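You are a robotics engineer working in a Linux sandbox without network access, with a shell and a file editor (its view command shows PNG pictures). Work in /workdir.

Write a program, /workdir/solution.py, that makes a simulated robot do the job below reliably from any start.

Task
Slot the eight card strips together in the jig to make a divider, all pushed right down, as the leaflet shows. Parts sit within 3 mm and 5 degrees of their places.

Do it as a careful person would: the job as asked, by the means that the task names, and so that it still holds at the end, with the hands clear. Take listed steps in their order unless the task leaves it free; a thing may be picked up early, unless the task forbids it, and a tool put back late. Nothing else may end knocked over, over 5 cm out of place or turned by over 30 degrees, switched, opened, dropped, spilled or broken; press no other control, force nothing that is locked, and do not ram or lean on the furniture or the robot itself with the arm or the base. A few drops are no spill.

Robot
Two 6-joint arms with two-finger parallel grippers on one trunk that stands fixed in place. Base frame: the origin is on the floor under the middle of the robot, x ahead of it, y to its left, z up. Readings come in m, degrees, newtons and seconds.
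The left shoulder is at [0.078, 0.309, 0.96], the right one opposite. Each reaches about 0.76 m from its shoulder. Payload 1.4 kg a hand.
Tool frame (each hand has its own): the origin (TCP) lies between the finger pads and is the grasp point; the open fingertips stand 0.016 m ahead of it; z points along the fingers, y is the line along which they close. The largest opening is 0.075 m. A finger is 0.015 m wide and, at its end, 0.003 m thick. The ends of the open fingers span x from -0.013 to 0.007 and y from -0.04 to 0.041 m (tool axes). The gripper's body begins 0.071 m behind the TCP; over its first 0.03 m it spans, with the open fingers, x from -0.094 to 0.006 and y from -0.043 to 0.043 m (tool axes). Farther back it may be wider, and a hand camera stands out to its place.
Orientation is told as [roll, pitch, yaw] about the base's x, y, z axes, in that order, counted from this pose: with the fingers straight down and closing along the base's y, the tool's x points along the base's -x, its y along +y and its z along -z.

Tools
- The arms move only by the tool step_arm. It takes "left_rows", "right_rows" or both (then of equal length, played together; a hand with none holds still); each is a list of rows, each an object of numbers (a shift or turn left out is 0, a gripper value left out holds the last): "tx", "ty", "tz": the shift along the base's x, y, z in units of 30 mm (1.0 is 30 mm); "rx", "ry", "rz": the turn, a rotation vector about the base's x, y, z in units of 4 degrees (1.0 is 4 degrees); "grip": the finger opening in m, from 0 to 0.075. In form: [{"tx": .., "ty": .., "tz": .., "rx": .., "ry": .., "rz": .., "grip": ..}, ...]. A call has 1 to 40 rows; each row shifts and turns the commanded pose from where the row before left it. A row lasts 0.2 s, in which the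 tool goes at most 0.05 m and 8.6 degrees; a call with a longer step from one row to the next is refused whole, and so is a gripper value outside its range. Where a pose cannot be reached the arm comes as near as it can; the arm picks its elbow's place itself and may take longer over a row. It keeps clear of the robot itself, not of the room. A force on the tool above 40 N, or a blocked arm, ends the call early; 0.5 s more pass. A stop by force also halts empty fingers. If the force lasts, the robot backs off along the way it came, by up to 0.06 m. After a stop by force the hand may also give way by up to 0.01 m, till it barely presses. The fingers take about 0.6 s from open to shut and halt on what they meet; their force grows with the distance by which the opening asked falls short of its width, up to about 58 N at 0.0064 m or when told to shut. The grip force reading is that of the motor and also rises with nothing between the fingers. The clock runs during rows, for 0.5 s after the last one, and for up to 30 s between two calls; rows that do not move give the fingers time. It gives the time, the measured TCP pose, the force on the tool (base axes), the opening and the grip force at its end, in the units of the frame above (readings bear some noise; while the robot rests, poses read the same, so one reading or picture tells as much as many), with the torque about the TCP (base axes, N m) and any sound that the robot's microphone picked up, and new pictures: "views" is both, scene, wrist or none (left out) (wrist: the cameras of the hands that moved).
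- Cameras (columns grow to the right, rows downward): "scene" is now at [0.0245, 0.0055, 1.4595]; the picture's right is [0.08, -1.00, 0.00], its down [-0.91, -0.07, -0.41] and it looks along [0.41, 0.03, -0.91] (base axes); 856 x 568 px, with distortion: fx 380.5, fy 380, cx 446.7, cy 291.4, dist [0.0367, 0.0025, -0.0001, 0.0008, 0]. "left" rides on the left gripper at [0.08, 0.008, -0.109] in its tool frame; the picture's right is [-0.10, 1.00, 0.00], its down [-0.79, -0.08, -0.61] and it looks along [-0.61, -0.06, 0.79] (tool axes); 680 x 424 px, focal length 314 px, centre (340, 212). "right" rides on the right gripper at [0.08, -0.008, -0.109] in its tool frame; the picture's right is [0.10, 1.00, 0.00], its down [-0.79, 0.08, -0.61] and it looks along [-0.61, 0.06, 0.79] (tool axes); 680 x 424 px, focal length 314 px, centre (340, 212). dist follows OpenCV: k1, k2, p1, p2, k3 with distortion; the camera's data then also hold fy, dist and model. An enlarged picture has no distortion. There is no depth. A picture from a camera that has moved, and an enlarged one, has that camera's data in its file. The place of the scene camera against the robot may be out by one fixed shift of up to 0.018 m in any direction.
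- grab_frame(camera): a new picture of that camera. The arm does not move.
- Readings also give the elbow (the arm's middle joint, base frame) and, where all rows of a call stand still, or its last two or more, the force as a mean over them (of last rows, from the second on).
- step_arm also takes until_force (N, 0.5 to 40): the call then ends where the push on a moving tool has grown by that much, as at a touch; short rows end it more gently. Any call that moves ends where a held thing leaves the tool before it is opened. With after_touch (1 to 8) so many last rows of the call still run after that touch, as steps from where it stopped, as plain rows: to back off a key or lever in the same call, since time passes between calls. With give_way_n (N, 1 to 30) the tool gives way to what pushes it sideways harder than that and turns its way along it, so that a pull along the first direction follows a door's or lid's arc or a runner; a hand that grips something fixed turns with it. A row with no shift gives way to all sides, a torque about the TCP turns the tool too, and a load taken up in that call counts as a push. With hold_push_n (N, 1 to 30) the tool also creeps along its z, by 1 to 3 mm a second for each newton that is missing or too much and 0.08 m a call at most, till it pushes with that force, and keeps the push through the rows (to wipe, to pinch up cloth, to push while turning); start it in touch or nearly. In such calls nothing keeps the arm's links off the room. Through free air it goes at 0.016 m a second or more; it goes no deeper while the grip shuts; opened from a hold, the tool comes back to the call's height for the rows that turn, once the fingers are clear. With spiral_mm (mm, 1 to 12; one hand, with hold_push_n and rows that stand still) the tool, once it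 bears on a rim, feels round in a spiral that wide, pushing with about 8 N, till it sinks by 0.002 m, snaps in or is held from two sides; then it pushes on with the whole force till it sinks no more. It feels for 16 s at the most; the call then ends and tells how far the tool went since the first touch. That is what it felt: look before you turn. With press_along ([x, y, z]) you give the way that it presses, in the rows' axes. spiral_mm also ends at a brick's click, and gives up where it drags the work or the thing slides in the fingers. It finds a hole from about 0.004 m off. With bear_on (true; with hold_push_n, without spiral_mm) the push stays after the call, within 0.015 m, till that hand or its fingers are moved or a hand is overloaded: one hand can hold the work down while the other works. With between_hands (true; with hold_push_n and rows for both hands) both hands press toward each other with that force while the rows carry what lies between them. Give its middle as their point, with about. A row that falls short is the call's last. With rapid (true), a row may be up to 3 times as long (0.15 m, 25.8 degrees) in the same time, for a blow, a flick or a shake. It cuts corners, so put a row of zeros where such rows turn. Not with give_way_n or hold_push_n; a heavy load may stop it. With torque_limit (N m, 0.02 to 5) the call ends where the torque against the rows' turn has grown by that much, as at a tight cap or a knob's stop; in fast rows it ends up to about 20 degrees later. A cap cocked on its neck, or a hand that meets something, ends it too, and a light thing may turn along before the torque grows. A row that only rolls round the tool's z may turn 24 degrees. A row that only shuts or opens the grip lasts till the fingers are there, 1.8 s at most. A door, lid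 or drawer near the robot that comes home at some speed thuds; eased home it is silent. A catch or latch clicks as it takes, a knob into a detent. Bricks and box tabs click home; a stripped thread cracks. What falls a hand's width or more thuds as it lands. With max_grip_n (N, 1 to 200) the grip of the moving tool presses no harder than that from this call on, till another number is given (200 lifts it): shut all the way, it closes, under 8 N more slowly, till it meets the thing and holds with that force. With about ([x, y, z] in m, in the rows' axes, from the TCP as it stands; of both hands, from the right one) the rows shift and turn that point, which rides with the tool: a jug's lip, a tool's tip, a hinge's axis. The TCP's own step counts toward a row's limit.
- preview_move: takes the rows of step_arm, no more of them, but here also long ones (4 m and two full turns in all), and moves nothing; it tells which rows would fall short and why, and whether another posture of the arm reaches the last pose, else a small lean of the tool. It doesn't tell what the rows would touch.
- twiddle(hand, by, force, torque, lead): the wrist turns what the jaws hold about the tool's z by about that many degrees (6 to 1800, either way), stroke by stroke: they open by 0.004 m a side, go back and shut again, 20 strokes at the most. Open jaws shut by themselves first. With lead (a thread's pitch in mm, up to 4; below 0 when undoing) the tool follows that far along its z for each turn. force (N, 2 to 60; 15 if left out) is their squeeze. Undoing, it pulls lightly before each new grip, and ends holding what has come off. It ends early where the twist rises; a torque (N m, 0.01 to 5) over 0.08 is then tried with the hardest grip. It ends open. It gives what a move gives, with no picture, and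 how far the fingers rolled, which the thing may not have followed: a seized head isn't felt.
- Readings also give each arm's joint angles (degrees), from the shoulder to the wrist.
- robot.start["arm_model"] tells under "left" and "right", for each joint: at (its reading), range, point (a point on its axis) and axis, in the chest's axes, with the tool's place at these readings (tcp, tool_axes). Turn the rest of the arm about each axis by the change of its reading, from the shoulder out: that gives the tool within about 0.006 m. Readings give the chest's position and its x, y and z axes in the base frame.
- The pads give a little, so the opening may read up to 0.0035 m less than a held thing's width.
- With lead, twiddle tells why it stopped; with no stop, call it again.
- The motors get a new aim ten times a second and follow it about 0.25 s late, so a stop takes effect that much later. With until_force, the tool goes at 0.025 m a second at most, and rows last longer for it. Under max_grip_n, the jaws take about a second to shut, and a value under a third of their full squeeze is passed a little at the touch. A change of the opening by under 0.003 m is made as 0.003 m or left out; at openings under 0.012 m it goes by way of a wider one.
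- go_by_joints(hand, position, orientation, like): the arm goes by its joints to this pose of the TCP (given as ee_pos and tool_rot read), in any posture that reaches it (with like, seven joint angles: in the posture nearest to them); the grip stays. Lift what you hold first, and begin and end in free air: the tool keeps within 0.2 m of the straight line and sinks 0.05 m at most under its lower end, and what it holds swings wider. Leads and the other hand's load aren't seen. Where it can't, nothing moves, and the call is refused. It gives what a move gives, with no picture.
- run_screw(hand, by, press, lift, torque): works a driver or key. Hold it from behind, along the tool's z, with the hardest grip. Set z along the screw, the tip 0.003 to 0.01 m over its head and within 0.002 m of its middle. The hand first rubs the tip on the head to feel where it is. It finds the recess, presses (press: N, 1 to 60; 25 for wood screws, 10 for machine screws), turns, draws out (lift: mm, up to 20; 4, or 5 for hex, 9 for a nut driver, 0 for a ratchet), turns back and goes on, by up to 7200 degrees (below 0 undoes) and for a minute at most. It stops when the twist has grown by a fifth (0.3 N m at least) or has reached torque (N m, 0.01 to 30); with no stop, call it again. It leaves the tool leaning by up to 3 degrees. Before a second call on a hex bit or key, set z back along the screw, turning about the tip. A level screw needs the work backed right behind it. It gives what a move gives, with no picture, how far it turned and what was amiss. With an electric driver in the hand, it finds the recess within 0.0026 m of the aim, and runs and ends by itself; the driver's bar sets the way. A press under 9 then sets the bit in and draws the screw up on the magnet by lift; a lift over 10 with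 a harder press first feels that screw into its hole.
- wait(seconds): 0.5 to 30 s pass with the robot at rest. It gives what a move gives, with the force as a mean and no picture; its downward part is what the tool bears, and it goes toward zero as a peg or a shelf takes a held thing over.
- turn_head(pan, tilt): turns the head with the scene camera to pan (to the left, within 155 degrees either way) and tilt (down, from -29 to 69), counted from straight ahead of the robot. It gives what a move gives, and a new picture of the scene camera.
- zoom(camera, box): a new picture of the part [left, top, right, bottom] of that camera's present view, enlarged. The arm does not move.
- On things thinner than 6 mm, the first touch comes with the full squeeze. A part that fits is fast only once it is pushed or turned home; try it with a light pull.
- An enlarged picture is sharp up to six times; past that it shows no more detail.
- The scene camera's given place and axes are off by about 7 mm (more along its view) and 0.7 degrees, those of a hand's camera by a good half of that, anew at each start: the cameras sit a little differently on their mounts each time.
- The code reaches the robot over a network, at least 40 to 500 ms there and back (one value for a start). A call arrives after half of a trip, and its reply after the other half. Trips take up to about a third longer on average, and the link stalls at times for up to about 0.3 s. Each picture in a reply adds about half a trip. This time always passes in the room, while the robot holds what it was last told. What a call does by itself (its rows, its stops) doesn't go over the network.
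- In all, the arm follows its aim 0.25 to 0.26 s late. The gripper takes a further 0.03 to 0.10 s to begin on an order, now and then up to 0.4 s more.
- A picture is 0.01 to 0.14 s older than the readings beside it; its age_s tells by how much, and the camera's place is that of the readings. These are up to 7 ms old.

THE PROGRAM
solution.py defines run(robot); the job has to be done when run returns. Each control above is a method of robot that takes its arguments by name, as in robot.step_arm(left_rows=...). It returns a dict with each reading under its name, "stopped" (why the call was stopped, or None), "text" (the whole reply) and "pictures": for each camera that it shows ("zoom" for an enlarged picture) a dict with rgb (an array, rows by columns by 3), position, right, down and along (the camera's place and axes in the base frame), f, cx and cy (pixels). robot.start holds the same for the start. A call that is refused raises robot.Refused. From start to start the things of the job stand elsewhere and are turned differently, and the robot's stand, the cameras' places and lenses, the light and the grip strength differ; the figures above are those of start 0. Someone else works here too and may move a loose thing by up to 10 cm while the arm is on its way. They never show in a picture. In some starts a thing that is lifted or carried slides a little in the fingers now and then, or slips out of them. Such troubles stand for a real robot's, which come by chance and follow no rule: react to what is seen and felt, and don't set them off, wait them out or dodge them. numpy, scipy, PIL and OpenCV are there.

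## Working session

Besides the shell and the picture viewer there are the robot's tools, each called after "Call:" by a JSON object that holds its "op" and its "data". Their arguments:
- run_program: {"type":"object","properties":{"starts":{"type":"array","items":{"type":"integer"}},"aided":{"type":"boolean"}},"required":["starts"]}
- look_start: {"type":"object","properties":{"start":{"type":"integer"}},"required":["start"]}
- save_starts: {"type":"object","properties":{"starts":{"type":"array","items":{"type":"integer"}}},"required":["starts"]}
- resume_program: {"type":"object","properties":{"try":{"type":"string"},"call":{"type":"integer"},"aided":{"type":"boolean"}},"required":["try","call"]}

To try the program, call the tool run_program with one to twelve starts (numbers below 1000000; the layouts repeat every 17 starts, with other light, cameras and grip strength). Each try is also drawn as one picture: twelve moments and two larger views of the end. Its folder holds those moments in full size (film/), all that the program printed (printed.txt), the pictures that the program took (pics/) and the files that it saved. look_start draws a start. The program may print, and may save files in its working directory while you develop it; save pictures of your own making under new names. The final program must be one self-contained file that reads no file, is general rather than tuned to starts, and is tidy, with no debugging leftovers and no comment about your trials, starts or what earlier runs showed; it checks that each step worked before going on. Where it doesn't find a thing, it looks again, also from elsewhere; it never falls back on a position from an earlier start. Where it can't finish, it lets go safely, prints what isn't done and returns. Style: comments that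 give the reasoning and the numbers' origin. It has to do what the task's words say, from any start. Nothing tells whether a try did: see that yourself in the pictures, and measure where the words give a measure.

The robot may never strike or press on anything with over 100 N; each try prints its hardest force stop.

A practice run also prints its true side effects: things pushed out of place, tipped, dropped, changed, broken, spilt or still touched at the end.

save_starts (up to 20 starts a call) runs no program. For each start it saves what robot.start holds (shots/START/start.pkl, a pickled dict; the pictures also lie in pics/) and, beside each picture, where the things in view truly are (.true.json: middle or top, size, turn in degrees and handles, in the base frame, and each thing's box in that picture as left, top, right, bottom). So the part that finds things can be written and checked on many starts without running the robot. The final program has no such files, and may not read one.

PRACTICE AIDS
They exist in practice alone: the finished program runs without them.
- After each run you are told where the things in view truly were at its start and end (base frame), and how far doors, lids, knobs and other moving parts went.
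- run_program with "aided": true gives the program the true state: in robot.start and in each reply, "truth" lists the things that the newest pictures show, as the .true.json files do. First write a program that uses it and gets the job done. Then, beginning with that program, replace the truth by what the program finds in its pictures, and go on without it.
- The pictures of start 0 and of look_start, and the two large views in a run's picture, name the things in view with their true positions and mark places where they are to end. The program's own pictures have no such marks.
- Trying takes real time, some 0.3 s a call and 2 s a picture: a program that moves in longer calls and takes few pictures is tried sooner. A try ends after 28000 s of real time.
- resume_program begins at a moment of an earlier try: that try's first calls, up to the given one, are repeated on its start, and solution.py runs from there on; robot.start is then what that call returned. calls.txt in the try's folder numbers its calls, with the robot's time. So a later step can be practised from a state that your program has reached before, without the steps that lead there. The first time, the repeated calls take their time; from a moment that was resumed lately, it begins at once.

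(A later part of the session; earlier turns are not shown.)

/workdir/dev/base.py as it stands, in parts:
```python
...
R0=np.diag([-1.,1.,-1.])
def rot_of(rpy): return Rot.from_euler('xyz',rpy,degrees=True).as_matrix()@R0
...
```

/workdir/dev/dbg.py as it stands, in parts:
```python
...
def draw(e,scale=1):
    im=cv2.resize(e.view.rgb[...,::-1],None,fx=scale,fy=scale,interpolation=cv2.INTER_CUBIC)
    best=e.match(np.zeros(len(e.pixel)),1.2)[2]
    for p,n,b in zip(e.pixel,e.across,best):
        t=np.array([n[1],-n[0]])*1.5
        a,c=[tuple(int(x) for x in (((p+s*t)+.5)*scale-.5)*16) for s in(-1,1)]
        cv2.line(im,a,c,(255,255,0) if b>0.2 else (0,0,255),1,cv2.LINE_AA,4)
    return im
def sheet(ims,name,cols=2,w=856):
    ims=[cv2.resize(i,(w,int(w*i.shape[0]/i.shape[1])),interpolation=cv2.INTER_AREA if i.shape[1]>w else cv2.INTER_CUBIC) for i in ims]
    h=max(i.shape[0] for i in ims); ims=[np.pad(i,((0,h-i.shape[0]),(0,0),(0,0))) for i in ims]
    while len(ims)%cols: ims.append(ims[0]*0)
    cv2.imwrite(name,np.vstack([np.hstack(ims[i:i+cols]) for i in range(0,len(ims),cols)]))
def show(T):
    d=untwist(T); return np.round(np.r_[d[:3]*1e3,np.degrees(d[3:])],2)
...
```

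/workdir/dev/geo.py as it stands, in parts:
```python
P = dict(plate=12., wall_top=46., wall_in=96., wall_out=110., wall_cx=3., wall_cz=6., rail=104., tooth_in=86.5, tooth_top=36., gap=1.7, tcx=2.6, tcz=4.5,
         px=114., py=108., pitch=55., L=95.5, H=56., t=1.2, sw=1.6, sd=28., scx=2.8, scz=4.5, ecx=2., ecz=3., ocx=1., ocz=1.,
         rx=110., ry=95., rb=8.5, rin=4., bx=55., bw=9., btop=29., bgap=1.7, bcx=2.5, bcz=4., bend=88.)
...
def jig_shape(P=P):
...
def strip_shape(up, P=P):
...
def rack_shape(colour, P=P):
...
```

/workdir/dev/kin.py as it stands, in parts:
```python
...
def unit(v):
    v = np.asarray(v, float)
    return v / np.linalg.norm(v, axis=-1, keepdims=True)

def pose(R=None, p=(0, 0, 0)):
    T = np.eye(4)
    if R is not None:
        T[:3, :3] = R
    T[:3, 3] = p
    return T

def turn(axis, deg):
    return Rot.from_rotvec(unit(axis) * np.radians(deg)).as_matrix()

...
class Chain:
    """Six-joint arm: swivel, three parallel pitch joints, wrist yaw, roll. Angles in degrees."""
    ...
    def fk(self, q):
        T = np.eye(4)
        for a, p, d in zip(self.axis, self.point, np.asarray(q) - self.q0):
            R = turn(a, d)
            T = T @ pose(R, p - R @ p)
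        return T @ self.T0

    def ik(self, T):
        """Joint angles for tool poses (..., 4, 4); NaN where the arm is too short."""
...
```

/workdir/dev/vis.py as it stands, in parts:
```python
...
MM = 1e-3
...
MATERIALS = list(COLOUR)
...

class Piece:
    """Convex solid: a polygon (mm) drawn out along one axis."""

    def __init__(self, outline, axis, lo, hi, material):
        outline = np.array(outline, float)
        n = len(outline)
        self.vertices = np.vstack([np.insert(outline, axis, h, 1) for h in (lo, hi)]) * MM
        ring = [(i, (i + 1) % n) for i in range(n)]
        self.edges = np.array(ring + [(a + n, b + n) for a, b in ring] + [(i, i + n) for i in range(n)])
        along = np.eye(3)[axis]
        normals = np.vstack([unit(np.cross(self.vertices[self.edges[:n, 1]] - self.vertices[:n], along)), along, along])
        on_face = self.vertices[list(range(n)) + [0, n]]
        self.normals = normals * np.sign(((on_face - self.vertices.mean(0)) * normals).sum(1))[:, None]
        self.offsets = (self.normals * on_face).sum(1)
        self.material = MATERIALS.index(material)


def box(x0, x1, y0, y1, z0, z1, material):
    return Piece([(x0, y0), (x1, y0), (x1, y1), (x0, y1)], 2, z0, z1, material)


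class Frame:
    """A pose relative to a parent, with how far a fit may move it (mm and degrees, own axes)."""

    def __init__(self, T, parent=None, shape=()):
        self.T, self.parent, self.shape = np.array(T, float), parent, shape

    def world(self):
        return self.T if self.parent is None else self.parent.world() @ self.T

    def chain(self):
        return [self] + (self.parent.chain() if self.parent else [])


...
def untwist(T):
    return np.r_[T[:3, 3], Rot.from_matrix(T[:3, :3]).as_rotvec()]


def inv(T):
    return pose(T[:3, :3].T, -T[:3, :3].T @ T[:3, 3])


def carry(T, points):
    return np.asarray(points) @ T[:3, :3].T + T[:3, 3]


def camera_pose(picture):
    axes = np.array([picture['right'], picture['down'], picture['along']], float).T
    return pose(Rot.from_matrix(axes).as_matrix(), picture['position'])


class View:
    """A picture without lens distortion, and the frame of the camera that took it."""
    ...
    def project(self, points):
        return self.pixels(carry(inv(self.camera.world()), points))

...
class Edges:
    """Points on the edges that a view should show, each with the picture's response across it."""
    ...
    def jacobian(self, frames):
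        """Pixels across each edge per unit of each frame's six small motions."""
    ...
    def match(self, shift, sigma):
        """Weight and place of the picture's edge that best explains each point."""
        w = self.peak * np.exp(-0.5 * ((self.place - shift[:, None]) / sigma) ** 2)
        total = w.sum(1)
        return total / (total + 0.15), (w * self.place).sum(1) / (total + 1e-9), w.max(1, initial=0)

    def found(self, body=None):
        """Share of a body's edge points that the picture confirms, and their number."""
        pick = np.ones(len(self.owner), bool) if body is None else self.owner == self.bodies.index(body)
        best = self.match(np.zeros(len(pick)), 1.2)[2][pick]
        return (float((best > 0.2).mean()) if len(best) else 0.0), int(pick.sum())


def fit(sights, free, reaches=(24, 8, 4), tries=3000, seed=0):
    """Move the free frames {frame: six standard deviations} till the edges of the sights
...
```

View /workdir/view/m.png

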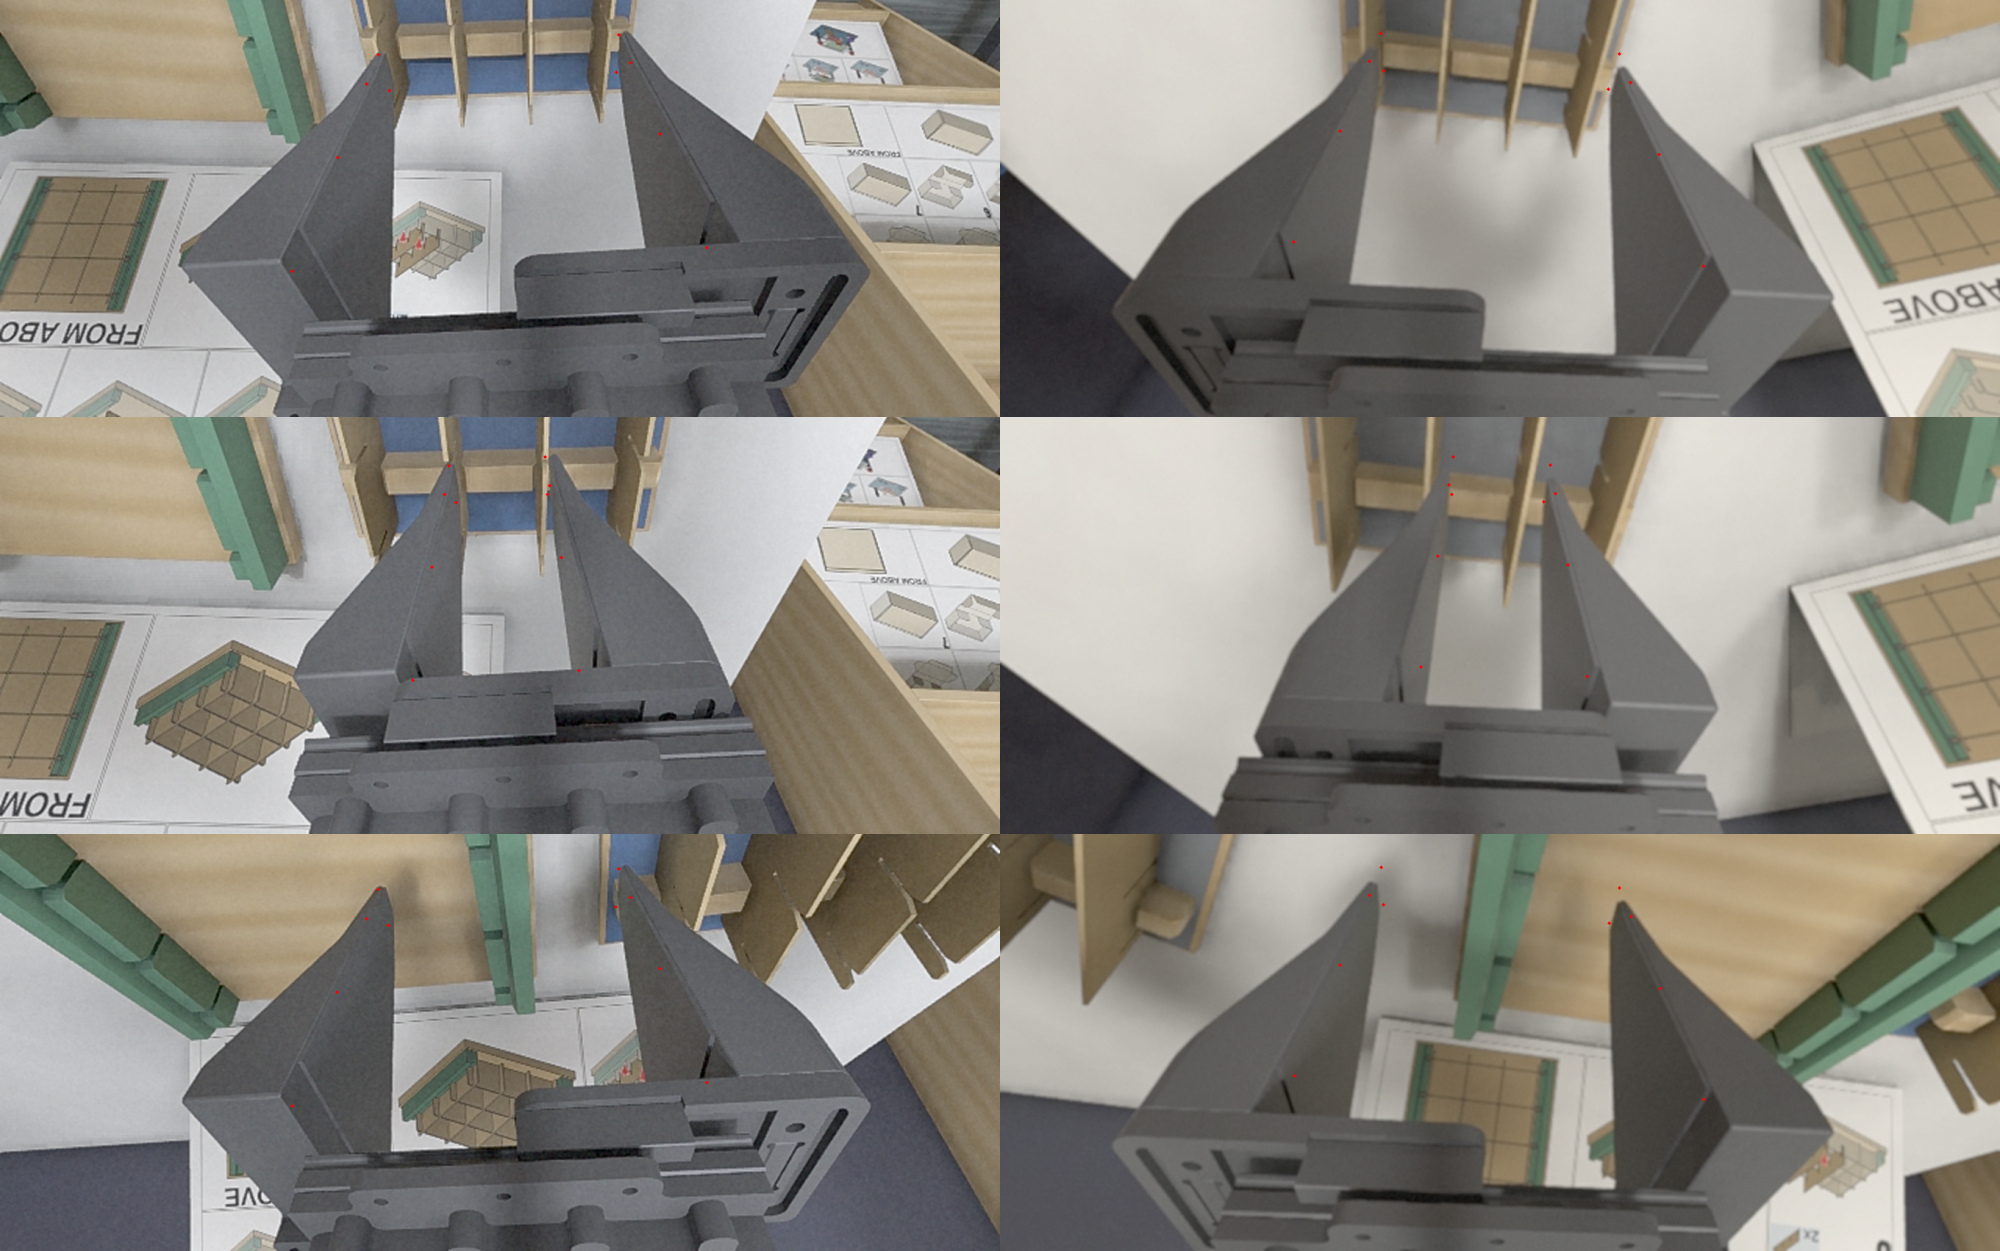

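```bash
cd /workdir; python3 - <<'EOF'
s=open('dev/vis.py').read()
a=s.index('class Piece:'); b=s.index('class Frame:')
s=s[:a]+'''class Piece:
    """Convex solid between two polygons with matching corners (mm)."""

    def __init__(self, first, second, material):
        n = len(first)
        self.vertices = V = np.vstack([first, second]) * MM
        ring = [(i, (i + 1) % n) for i in range(n)]
        self.edges = np.array(ring + [(a + n, b + n) for a, b in ring] + [(i, i + n) for i in range(n)])
        a, b, c = V[np.array([(a, b, a + n) for a, b in ring] + [(0, 1, 2), (n, n + 1, n + 2)]).T]
        normals = unit(np.cross(b - a, c - a))
        self.normals = normals * np.sign(((a - V.mean(0)) * normals).sum(1))[:, None]
        self.offsets = (self.normals * a).sum(1)
        self.material = MATERIALS.index(material)


def prism(outline, axis, lo, hi, material):
    return Piece(*(np.insert(np.array(outline, float), axis, h, 1) for h in (lo, hi)), material)


def box(x0, x1, y0, y1, z0, z1, material):
    return prism([(x0, y0), (x1, y0), (x1, y1), (x0, y1)], 2, z0, z1, material)


'''+s[b:]
open('dev/vis.py','w').write(s)
g=open('dev/geo.py').read().replace('Piece(','prism(')
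open('dev/geo.py','w').write(g)
EOF
cat > dev/t_fin.py <<'EOF'
for f in('base','kin','vis','geo','dbg'): exec(open(f'dev/{f}.py').read())
P.update(json.load(open('dev/P.json')))
F=dict(tip=16.,f0=6.,f1=6.,f2=6.,f3=6.,b0=-5.,b1=-17.,b2=-45.,b3=-54.,t0=2.5,t1=6.5,t2=23.,t3=26.,z1=-3.,z2=-44.)
def finger(s,F):
    Z=[F['tip'],F['z1'],F['z2'],-56]
    sec=[[(F[f'b{i}'],0,z),(F[f'f{i}'],0,z),(F[f'f{i}'],s*F[f't{i}'],z),(F[f'b{i}'],s*F[f't{i}'],z)] for i,z in enumerate(Z)]
    return [Piece(a,b,'finger') for a,b in zip(sec,sec[1:])]
groups=[]
store=pickle.load(open('dev/store.pkl','rb')); k=0
for run in('007_start2','007_start19'):
    L=pickle.load(open(f'runs/{run}/log.pkl','rb')); G={}
    for e in L[1:]:
        for n,pic in e[-1]['pictures'].items():
            if n=='scene': continue
            v,B,_=store[k]; k+=1
            if n!='zoom': G.setdefault(n,[]).append((v,B,e[-1][n+'_grip_width']))
    groups+=G.values()
for s in range(17):
    r=pickle.load(open(f'shots/{s}/start.pkl','rb'))
    for n in('left','right'):
        pic=r['pictures'][n]; Y=pose(rot_of(r[n+'_tool_rot']),r[n+'_ee_pos'])
        groups.append([(View(pic,Frame(inv(Y)@camera_pose(pic),Frame(Y))),[],r[n+'_grip_width'])])
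SH=dict(jig=jig_shape(P),blue=rack_shape('blue',P),grey=rack_shape('grey',P),blues=strip_shape(True,P),greys=strip_shape(False,P))
data=[]
for G in groups:
    shift=Frame(np.eye(4)); S=[]
    for v,B,w in G:
        # express everything in the nominal tool frame; 'shift' is the true tool in it
        Ti=inv(v.camera.parent.T); v.camera=Frame(v.camera.T)
        blk=[Frame(Ti@b.world(),None,SH[b.kind]) for b in B]+[Frame(np.eye(4),shift,[box(-94,6,-45,45,-100,-54,'finger')])]
        S.append((v,[Frame(pose(None,[0,s*w/2,0]),shift) for s in(-1,1)],blk))
    data.append((shift,S))
names=list(F); sd=np.r_[[2.5e-3]*3,np.radians([.5]*3)]
for it in range(6):
    sh=lambda F:[finger(-1,F),finger(1,F)]
    S0=sh(F); SD=[sh({**F,k:F[k]+.1}) for k in names]
    H=np.eye(len(names))/2**2; g=np.zeros(len(names)); fs=[]
    for shift,S in data:
        for v,B,blk in S:
            for b,s in zip(B,S0): b.shape=s
        shift.T=np.eye(4)
        E=fit(S,{shift:(2.5,2.5,2.5,.5,.5,.5)},(24,8),600); fs.append(np.mean([e.found()[0] for e in E]))
        HH=0;gg=0
        for v,B,blk in S:
            e=Edges(v,B,10,blk,5.); J=e.jacobian([shift])*sd
            pt=lambda S:(lambda E:E[e.edge,0]*(1-e.t[:,None])+E[e.edge,1]*e.t[:,None])(np.vstack([carry(b.world(),np.vstack([p.vertices[p.edges] for p in s])) for b,s in zip(B,S)]))
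            u0=v.project(pt(S0)); K=np.array([((v.project(pt(s))-u0)*e.across).sum(1)/.1 for s in SD]).T
            w,place,_=e.match(np.zeros(len(J)),[5,4,3,2,1.5,1.5][it]); w=w*.1*(3 if len(S)>1 else 1)
            A=np.c_[K,J]; HH=HH+A.T@(A*w[:,None]); gg=gg+A.T@(w*place); n=K.shape[1]
        gg[n:]-=untwist(shift.T)/sd
        Hj=np.linalg.inv(HH[n:,n:]+np.eye(6))
        H+=HH[:n,:n]-HH[:n,n:]@Hj@HH[n:,:n]; g+=gg[:n]-HH[:n,n:]@Hj@gg[n:]
    for k,d in zip(names,np.linalg.solve(H,g)): F[k]+=float(d)
    D=np.array([show(s.T) for s,_ in data]); print(np.round(fs[:4],2),np.mean(fs[4:]),D.mean(0),D.std(0))
print({k:round(v,1) for k,v in F.items()}); print(D[:4])
sheet([draw(Edges(*S[i][:2],3,S[i][2]),2)[280:] for _,S in data[1:3] for i in(0,1,6)],'view/m.png',3,640)
EOF
python3 dev/t_fin.py
```

```text
[0.46 0.43 0.41 0.44] 0.5843520829990491 [-0.037  0.264 -1.696 -0.002  0.193  0.032] [2.53  2.484 2.873 0.323 0.171 0.187]
[0.51 0.52 0.49 0.55] 0.6035663341648767 [-0.198  0.214 -3.264 -0.017  0.141  0.023] [2.638 2.493 2.932 0.301 0.186 0.204]
[0.55 0.54 0.5  0.56] 0.6007095605064394 [ 0.046  0.127 -3.873 -0.023  0.144  0.004] [2.518 2.429 3.113 0.298 0.178 0.208]
[0.55 0.56 0.5  0.56] 0.5977952126803507 [-0.019  0.126 -4.209 -0.02   0.066 -0.004] [2.506 2.432 3.088 0.284 0.176 0.223]
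[0.56 0.55 0.5  0.56] 0.6041811598163941 [-0.256  0.121 -4.536 -0.008  0.035 -0.011] [2.621 2.437 2.816 0.277 0.187 0.227]
[0.56 0.55 0.5  0.56] 0.6082439510619544 [ 0.257  0.148 -4.623 -0.033  0.024 -0.001] [2.531 2.435 2.99  0.268 0.183 0.24 ]
{'tip': 19.3, 'f0': 7.1, 'f1': 8.0, 'f2': 8.7, 'f3': 8.5, 'b0': -5.4, 'b1': -25.4, 'b2': -47.9, 'b3': -54.0, 't0': 2.6, 't1': 6.8, 't2': 22.5, 't3': 23.6, 'z1': -8.1, 'z2': -47.2}
[[ -0.13   1.29  -1.71  -0.09  -0.1   -0.19]
 [  1.57  -0.53 -11.01   0.36  -0.01   0.21]
 [  0.92   1.74  -1.9   -0.12   0.14   0.53]
 [ -2.53  -0.84  -7.45   0.1   -0.38  -0.47]]
```

View /workdir/view/m.png

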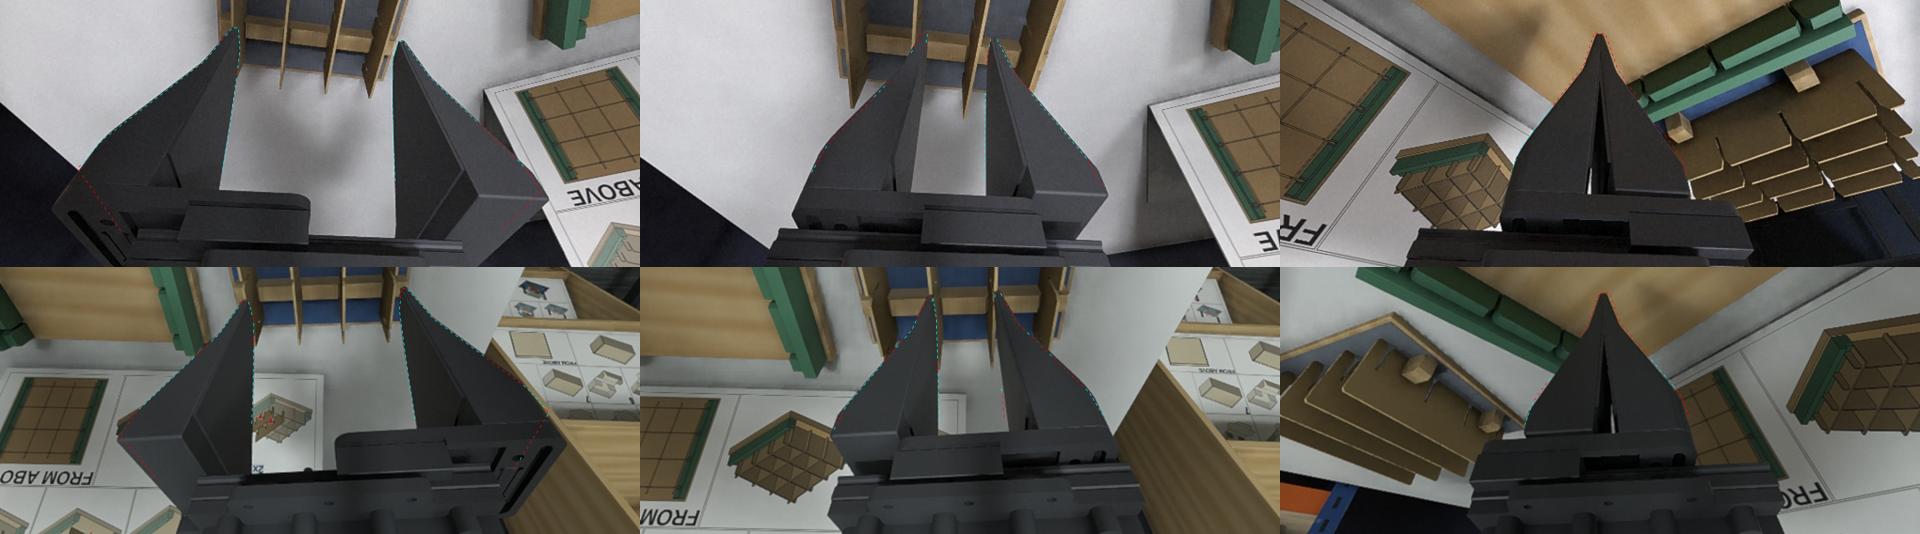

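```bash
cd /workdir; python3 - <<'EOF'
s=open('dev/t_fin.py').read()
a=s.index('F=dict'); b=s.index('groups=[]')
s=s[:a]+'''F=dict(f0=6.,b0=-5.,b1=-12.,b2=-21.,b3=-30.,b4=-44.,b5=-52.,t0=2.6,t1=4.5,t2=8.,t3=14.,t4=22.,t5=24.,i0=0.,i5=1.,f5=6.,tip=16.)
def finger(s,F):
    Z=[F['tip'],4,-8,-22,-42,-52]; sec=[]
    for i,z in enumerate(Z):
        a=(16-z)/68; f=F['f0']*(1-a)+F['f5']*a; y=s*(F['i0']*(1-a)+F['i5']*a)
        sec.append([(F[f'b{i}'],y,z),(f,y,z),(f,s*F[f't{i}'],z),(F[f'b{i}'],s*F[f't{i}'],z)])
    return [Piece(a,b,'finger') for a,b in zip(sec,sec[1:])]
'''+s[b:]
s=s.replace("-100,-54","-100,-52").replace("(3 if len(S)>1 else 1)","(.5 if len(S)>1 else .3)").replace("[5,4,3,2,1.5,1.5]","[5,4,3,2,2,1.5,1.5,1.5]").replace("range(6)","range(8)")
s=s.replace("sheet([draw(Edges(*S[i][:2],3,S[i][2]),2)[280:] for _,S in data[1:3] for i in(0,1,6)],'view/m.png',3,640)","json.dump(F,open('dev/F.json','w'));sheet([draw(Edges(*S[i][:2],3,S[i][2]),3)[450:1150,500:1500] for _,S in data[1:3] for i in(0,1,8)],'view/m.png',3,640)")
open('dev/t_fin.py','w').write(s)
EOF
python3 dev/t_fin.py
```

```text
[0.43 0.4  0.41 0.4 ] 0.5537597013847746 [-0.168  0.319 -0.94   0.009  0.166  0.018] [2.623 2.478 3.012 0.262 0.187 0.183]
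[0.52 0.54 0.49 0.55] 0.6217624054882602 [ 0.107  0.273 -1.843 -0.059  0.318  0.019] [2.64  2.444 3.126 0.262 0.185 0.189]
[0.51 0.55 0.5  0.56] 0.6209010084506105 [-0.145  0.23  -2.194 -0.055  0.152  0.018] [2.656 2.491 3.007 0.252 0.138 0.188]
[0.51 0.55 0.5  0.55] 0.6195850261279998 [-0.091  0.23  -2.309 -0.051  0.066  0.017] [2.661 2.488 2.982 0.25  0.133 0.187]
[0.51 0.55 0.5  0.55] 0.6200149211028084 [-0.031  0.223 -2.214 -0.05   0.02   0.008] [2.66  2.478 2.996 0.24  0.121 0.186]
[0.51 0.54 0.49 0.56] 0.6200600563039294 [-0.016  0.211 -2.122 -0.054  0.016  0.008] [2.679 2.47  2.997 0.238 0.118 0.184]
[0.51 0.54 0.5  0.57] 0.6187046724636338 [ 0.03   0.213 -1.988 -0.055  0.009  0.007] [2.677 2.471 2.989 0.235 0.115 0.183]
[0.51 0.55 0.5  0.57] 0.618891051472543 [ 0.047  0.214 -1.948 -0.056  0.007  0.007] [2.673 2.464 2.996 0.237 0.113 0.187]
{'f0': 7.9, 'b0': -2.8, 'b1': -15.2, 'b2': -25.1, 'b3': -36.2, 'b4': -44.0, 'b5': -52.0, 't0': 2.1, 't1': 4.2, 't2': 5.9, 't3': 11.1, 't4': 19.7, 't5': 23.5, 'i0': -0.5, 'i5': 2.4, 'f5': 7.9, 'tip': 14.4}
[[-0.58  1.33  2.78 -0.04 -0.02 -0.02]
 [ 1.64 -0.57 -8.12  0.31  0.05  0.23]
 [ 0.83  1.82  1.25 -0.07  0.05  0.61]
 [-2.48 -0.92 -4.58  0.09 -0.33 -0.46]]
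```

View /workdir/view/m.png

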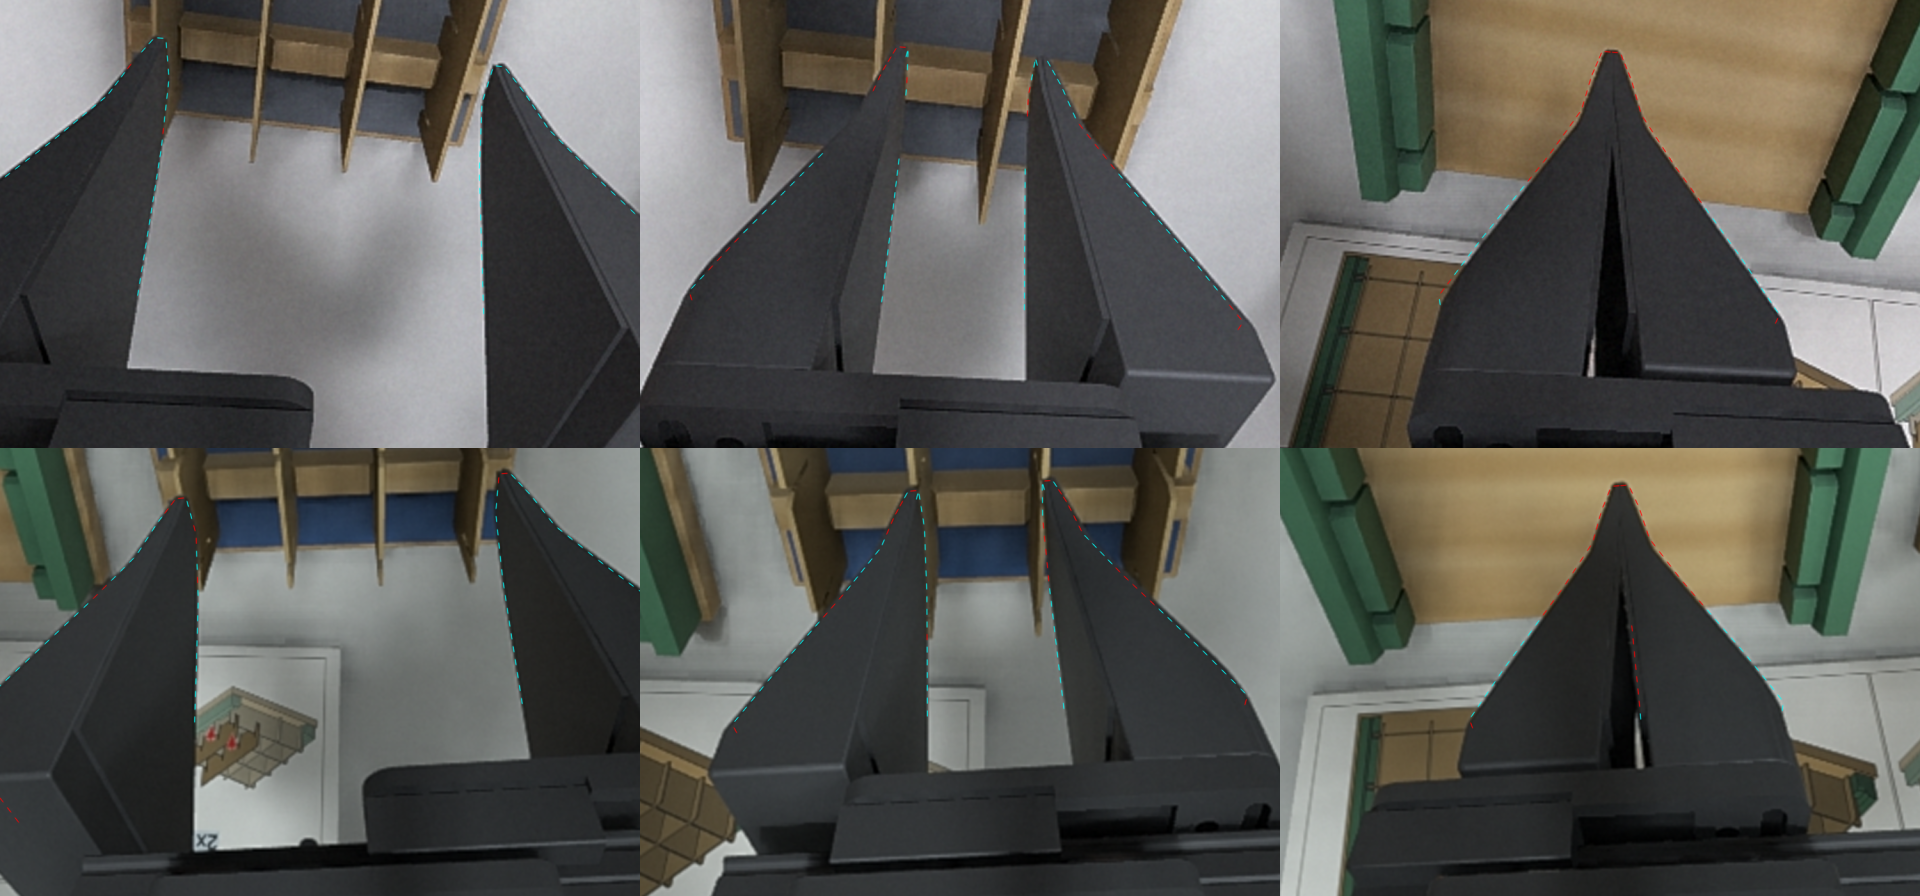

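```bash
cd /workdir; cat > dev/e3.py <<'EOF'
JOINTS=[0,1,3,4,5,6]
class Arm:
    def __init__(s,robot,h):
        s.robot,s.h=robot,h; s.c=Chain(robot.start['arm_model'][h],np.array(robot.start['chest position']))
        s.read(robot.start); s.cmd=s.T.copy(); d=np.array([.35,1.2,1.2,1.,.7,.7]); s.up,s.dn=d.copy(),-d
        s.log=[]
    def read(s,r):
        s.r=r; s.T=pose(rot_of(r[s.h+'_tool_rot']),r[s.h+'_ee_pos']); s.q=s.c.ik(s.T)
    def go(s,goal,step=.02,rstep=5,relax=True,hold=1,learn=True,comp=1.,**kw):
        d=goal[:3,3]-s.T[:3,3]; w=Rot.from_matrix(goal[:3,:3]@s.T[:3,:3].T).as_rotvec()
        n=int(max(1,np.ceil(np.linalg.norm(d)/step),np.ceil(np.degrees(np.linalg.norm(w))/rstep)))
        Q=s.c.ik(np.array([pose(Rot.from_rotvec(w*t).as_matrix()@s.T[:3,:3],s.T[:3,3]+d*t) for t in np.arange(n+1)/n]))
        assert np.isfinite(Q).all()
        way=np.clip(np.diff(Q,axis=0)*n/.12,-1,1)
        mid,half=(s.up+s.dn)/2,(s.up-s.dn)/2*comp
        C=list(Q[1:]+mid+half*way)
        if n>1: C=[Q[0]+mid+half*way[0]]+C
        C+=[C[-1]]*hold; last=C[-1]
        if relax: C+=[Q[-1]+mid]
        rows=[]; fix=goal@inv(s.c.fk(Q[-1]))
        for q in C:
            N=fix@s.c.fk(q)
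            rows.append(dict(zip(('tx','ty','tz','rx','ry','rz'),map(float,np.r_[(N[:3,3]-s.cmd[:3,3])/.03,Rot.from_matrix(N[:3,:3]@s.cmd[:3,:3].T).as_rotvec(degrees=True)/4]))))
            s.cmd=N
        q0=s.q; s.read(s.robot.step_arm(**{s.h+'_rows':rows},**kw))
        s.log.append((q0,Q[-1],last,s.q,n,relax,hold,step))
        moved=(abs(s.q-q0)>.25)&(np.sign(s.q-q0)==way[-1])
        if learn and not s.r['stopped']:
            e=last-s.q
            for j in np.flatnonzero(moved):
                a,b=(s.up,s.dn) if way[-1][j]>0 else (s.dn,s.up)
                x=e[j]-a[j]; a[j]+=.6*x; b[j]+=.2*x
        return np.r_[(s.T[:3,3]-goal[:3,3])*1e3,Rot.from_matrix(s.T[:3,:3]@goal[:3,:3].T).as_rotvec(degrees=True)]
def run(robot):
    np.set_printoptions(precision=2,suppress=True,linewidth=170)
    rng=np.random.default_rng(0); out={}
    for h,sg in(('left',1),):
        a=Arm(robot,h)
        G=pose(turn([0,0,1],-60*sg)@turn([0,1,0],-15)@R0,[.39,.02*sg,.86])
        print('far',a.go(pose(None,[0,0,.03])@G),a.go(G),a.go(G))
        for relax,hold in((True,1),(True,3),(False,0)):
            E=[]
            for i in range(7):
                N=pose(Rot.from_rotvec(rng.normal(size=3)*.6,degrees=True).as_matrix()@G[:3,:3],G[:3,3]+rng.normal(size=3)*.002)
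                e1=a.go(N,relax=relax,hold=hold); e2=a.go(N,relax=relax,hold=hold)
                e3=a.go(pose(None,[0,0,-.012])@N,step=.004,relax=relax,hold=hold)
                T=a.T; a.read(robot.wait(seconds=2)); E.append([e1,e2,e3,np.r_[(a.T[:3,3]-T[:3,3])*1e3,0,0,0]])
            print(relax,hold,a.up,a.dn); print(np.sqrt((np.array(E)**2).mean(0)))
        G=pose(G[:3,:3],[.39,-.02,.80]); a.go(G,grip=0) if 0 else a.go(G)
        print('touch',a.go(pose(None,[0,0,-.05])@G,step=.005,until_force=6,relax=False,hold=0),a.r['stopped'],a.r[h+'_wrist_force'],a.r['time'])
        T=a.T
        for k in range(4):
            a.read(robot.step_arm(**{h+'_rows':[{'tz':.1*(k>0)}]*2})); print((a.T[:3,3]-T[:3,3])*1e3,a.r[h+'_wrist_force'])
        a.read(robot.step_arm(**{h+'_rows':[{'tz':.5}]*4})); print((a.T[:3,3]-T[:3,3])*1e3,a.r[h+'_wrist_force'])
        out[h]=a.log
    pickle.dump(out,open('log.pkl','wb'))
EOF
cat dev/base.py dev/kin.py dev/vis.py dev/e3.py > solution.py
```

```text
(no output)
```

Call:
{"op": "run_program", "data": {"starts": [2], "aided": true}}

```text
start 2: the program ran to its end; ended at 168 s after 94 calls; force stops 0; side effects: none; picture: runs/008_start2/film.png
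truly, at the start (base frame, m): divider jig middle [0.393, -0.027, 0.763], turned 91.0 degrees; divider strip middle [0.359, 0.28, 0.777], turned 5.0 degrees; divider strip middle [0.363, 0.236, 0.777], turned 5.0 degrees; divider strip middle [0.366, 0.192, 0.777], turned 5.0 degrees; divider strip middle [0.37, 0.148, 0.777], turned 5.0 degrees; divider strip middle [0.398, -0.284, 0.777], turned -26.0 degrees; divider strip middle [0.378, -0.323, 0.777], turned -26.0 degrees; divider strip middle [0.359, -0.363, 0.777], turned -26.0 degrees; divider strip middle [0.34, -0.402, 0.777], turned -26.0 degrees; blue strip rack middle [0.365, 0.214, 0.754], turned -85.0 degrees; grey strip rack middle [0.369, -0.343, 0.754], turned -116.0 degrees; divider leaflet middle [0.654, 0.021, 0.873], turned -89.0 degrees
truly, at the end (base frame, m): divider jig middle [0.393, -0.027, 0.763], turned 91.0 degrees; divider strip middle [0.359, 0.28, 0.777], turned 5.0 degrees; divider strip middle [0.363, 0.236, 0.777], turned 5.0 degrees; divider strip middle [0.366, 0.192, 0.777], turned 5.0 degrees; divider strip middle [0.37, 0.148, 0.777], turned 5.0 degrees; divider strip middle [0.398, -0.284, 0.777], turned -26.0 degrees; divider strip middle [0.378, -0.323, 0.777], turned -26.0 degrees; divider strip middle [0.359, -0.363, 0.777], turned -26.0 degrees; divider strip middle [0.34, -0.402, 0.777], turned -26.0 degrees; blue strip rack middle [0.365, 0.214, 0.754], turned -85.0 degrees; divider leaflet middle [0.654, 0.021, 0.873], turned -89.0 degrees; grey strip rack middle [0.369, -0.343, 0.754], turned -116.0 degrees
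far [-0.4   0.5   0.    0.04  0.13  0.57] [-0.7  -0.1  -0.7   0.35  0.2  -0.1 ] [-0.9   0.4  -2.2   0.3   0.28 -0.13]
True 1 [0.42 1.19 1.24 0.56 0.75 0.7 ] [-0.56 -1.57 -0.74 -1.44 -0.96 -0.88]
[[2.16 1.16 2.65 0.43 0.39 0.12]
 [1.88 1.36 1.87 0.33 0.34 0.11]
 [1.09 1.   1.4  0.2  0.19 0.07]
 [0.09 0.16 0.12 0.   0.   0.  ]]
True 3 [0.47 1.08 0.66 0.68 0.74 0.63] [-0.51 -1.34 -1.09 -0.86 -0.76 -0.64]
[[1.33 1.56 2.22 0.19 0.25 0.16]
 [0.9  0.61 1.67 0.16 0.16 0.09]
 [0.79 0.8  1.63 0.16 0.16 0.11]
 [0.13 0.12 0.19 0.   0.   0.  ]]
False 0 [0.39 1.12 0.72 1.28 0.51 0.66] [-0.34 -1.67 -1.17 -0.72 -0.79 -0.7 ]
[[2.   0.93 3.41 0.25 0.24 0.19]
 [1.13 1.89 3.05 0.26 0.13 0.25]
 [0.99 0.98 2.2  0.18 0.27 0.16]
 [0.38 0.46 0.97 0.   0.   0.  ]]
touch [-1.8   0.5  30.4   0.21  0.23 -0.03] stopped in row 9 (left hand): the force on the tool changed by as much as was asked; the commanded pose now lies on the row's line, as far along as the tool got [-1.0, -0.6, 3.5] 162.2
[0.  0.  0.1] [-0.6, 0.0, 0.9]
[0.2 0.2 0.5] [0.8, -0.1, -1.1]
[-0.8  1.   0.8] [0.8, -0.6, -0.8]
[-4.8  4.9  1.1] [-0.5, -0.8, -1.3]
[-1.9  2.3 60.5] [-0.7, 1.6, -0.8]
```

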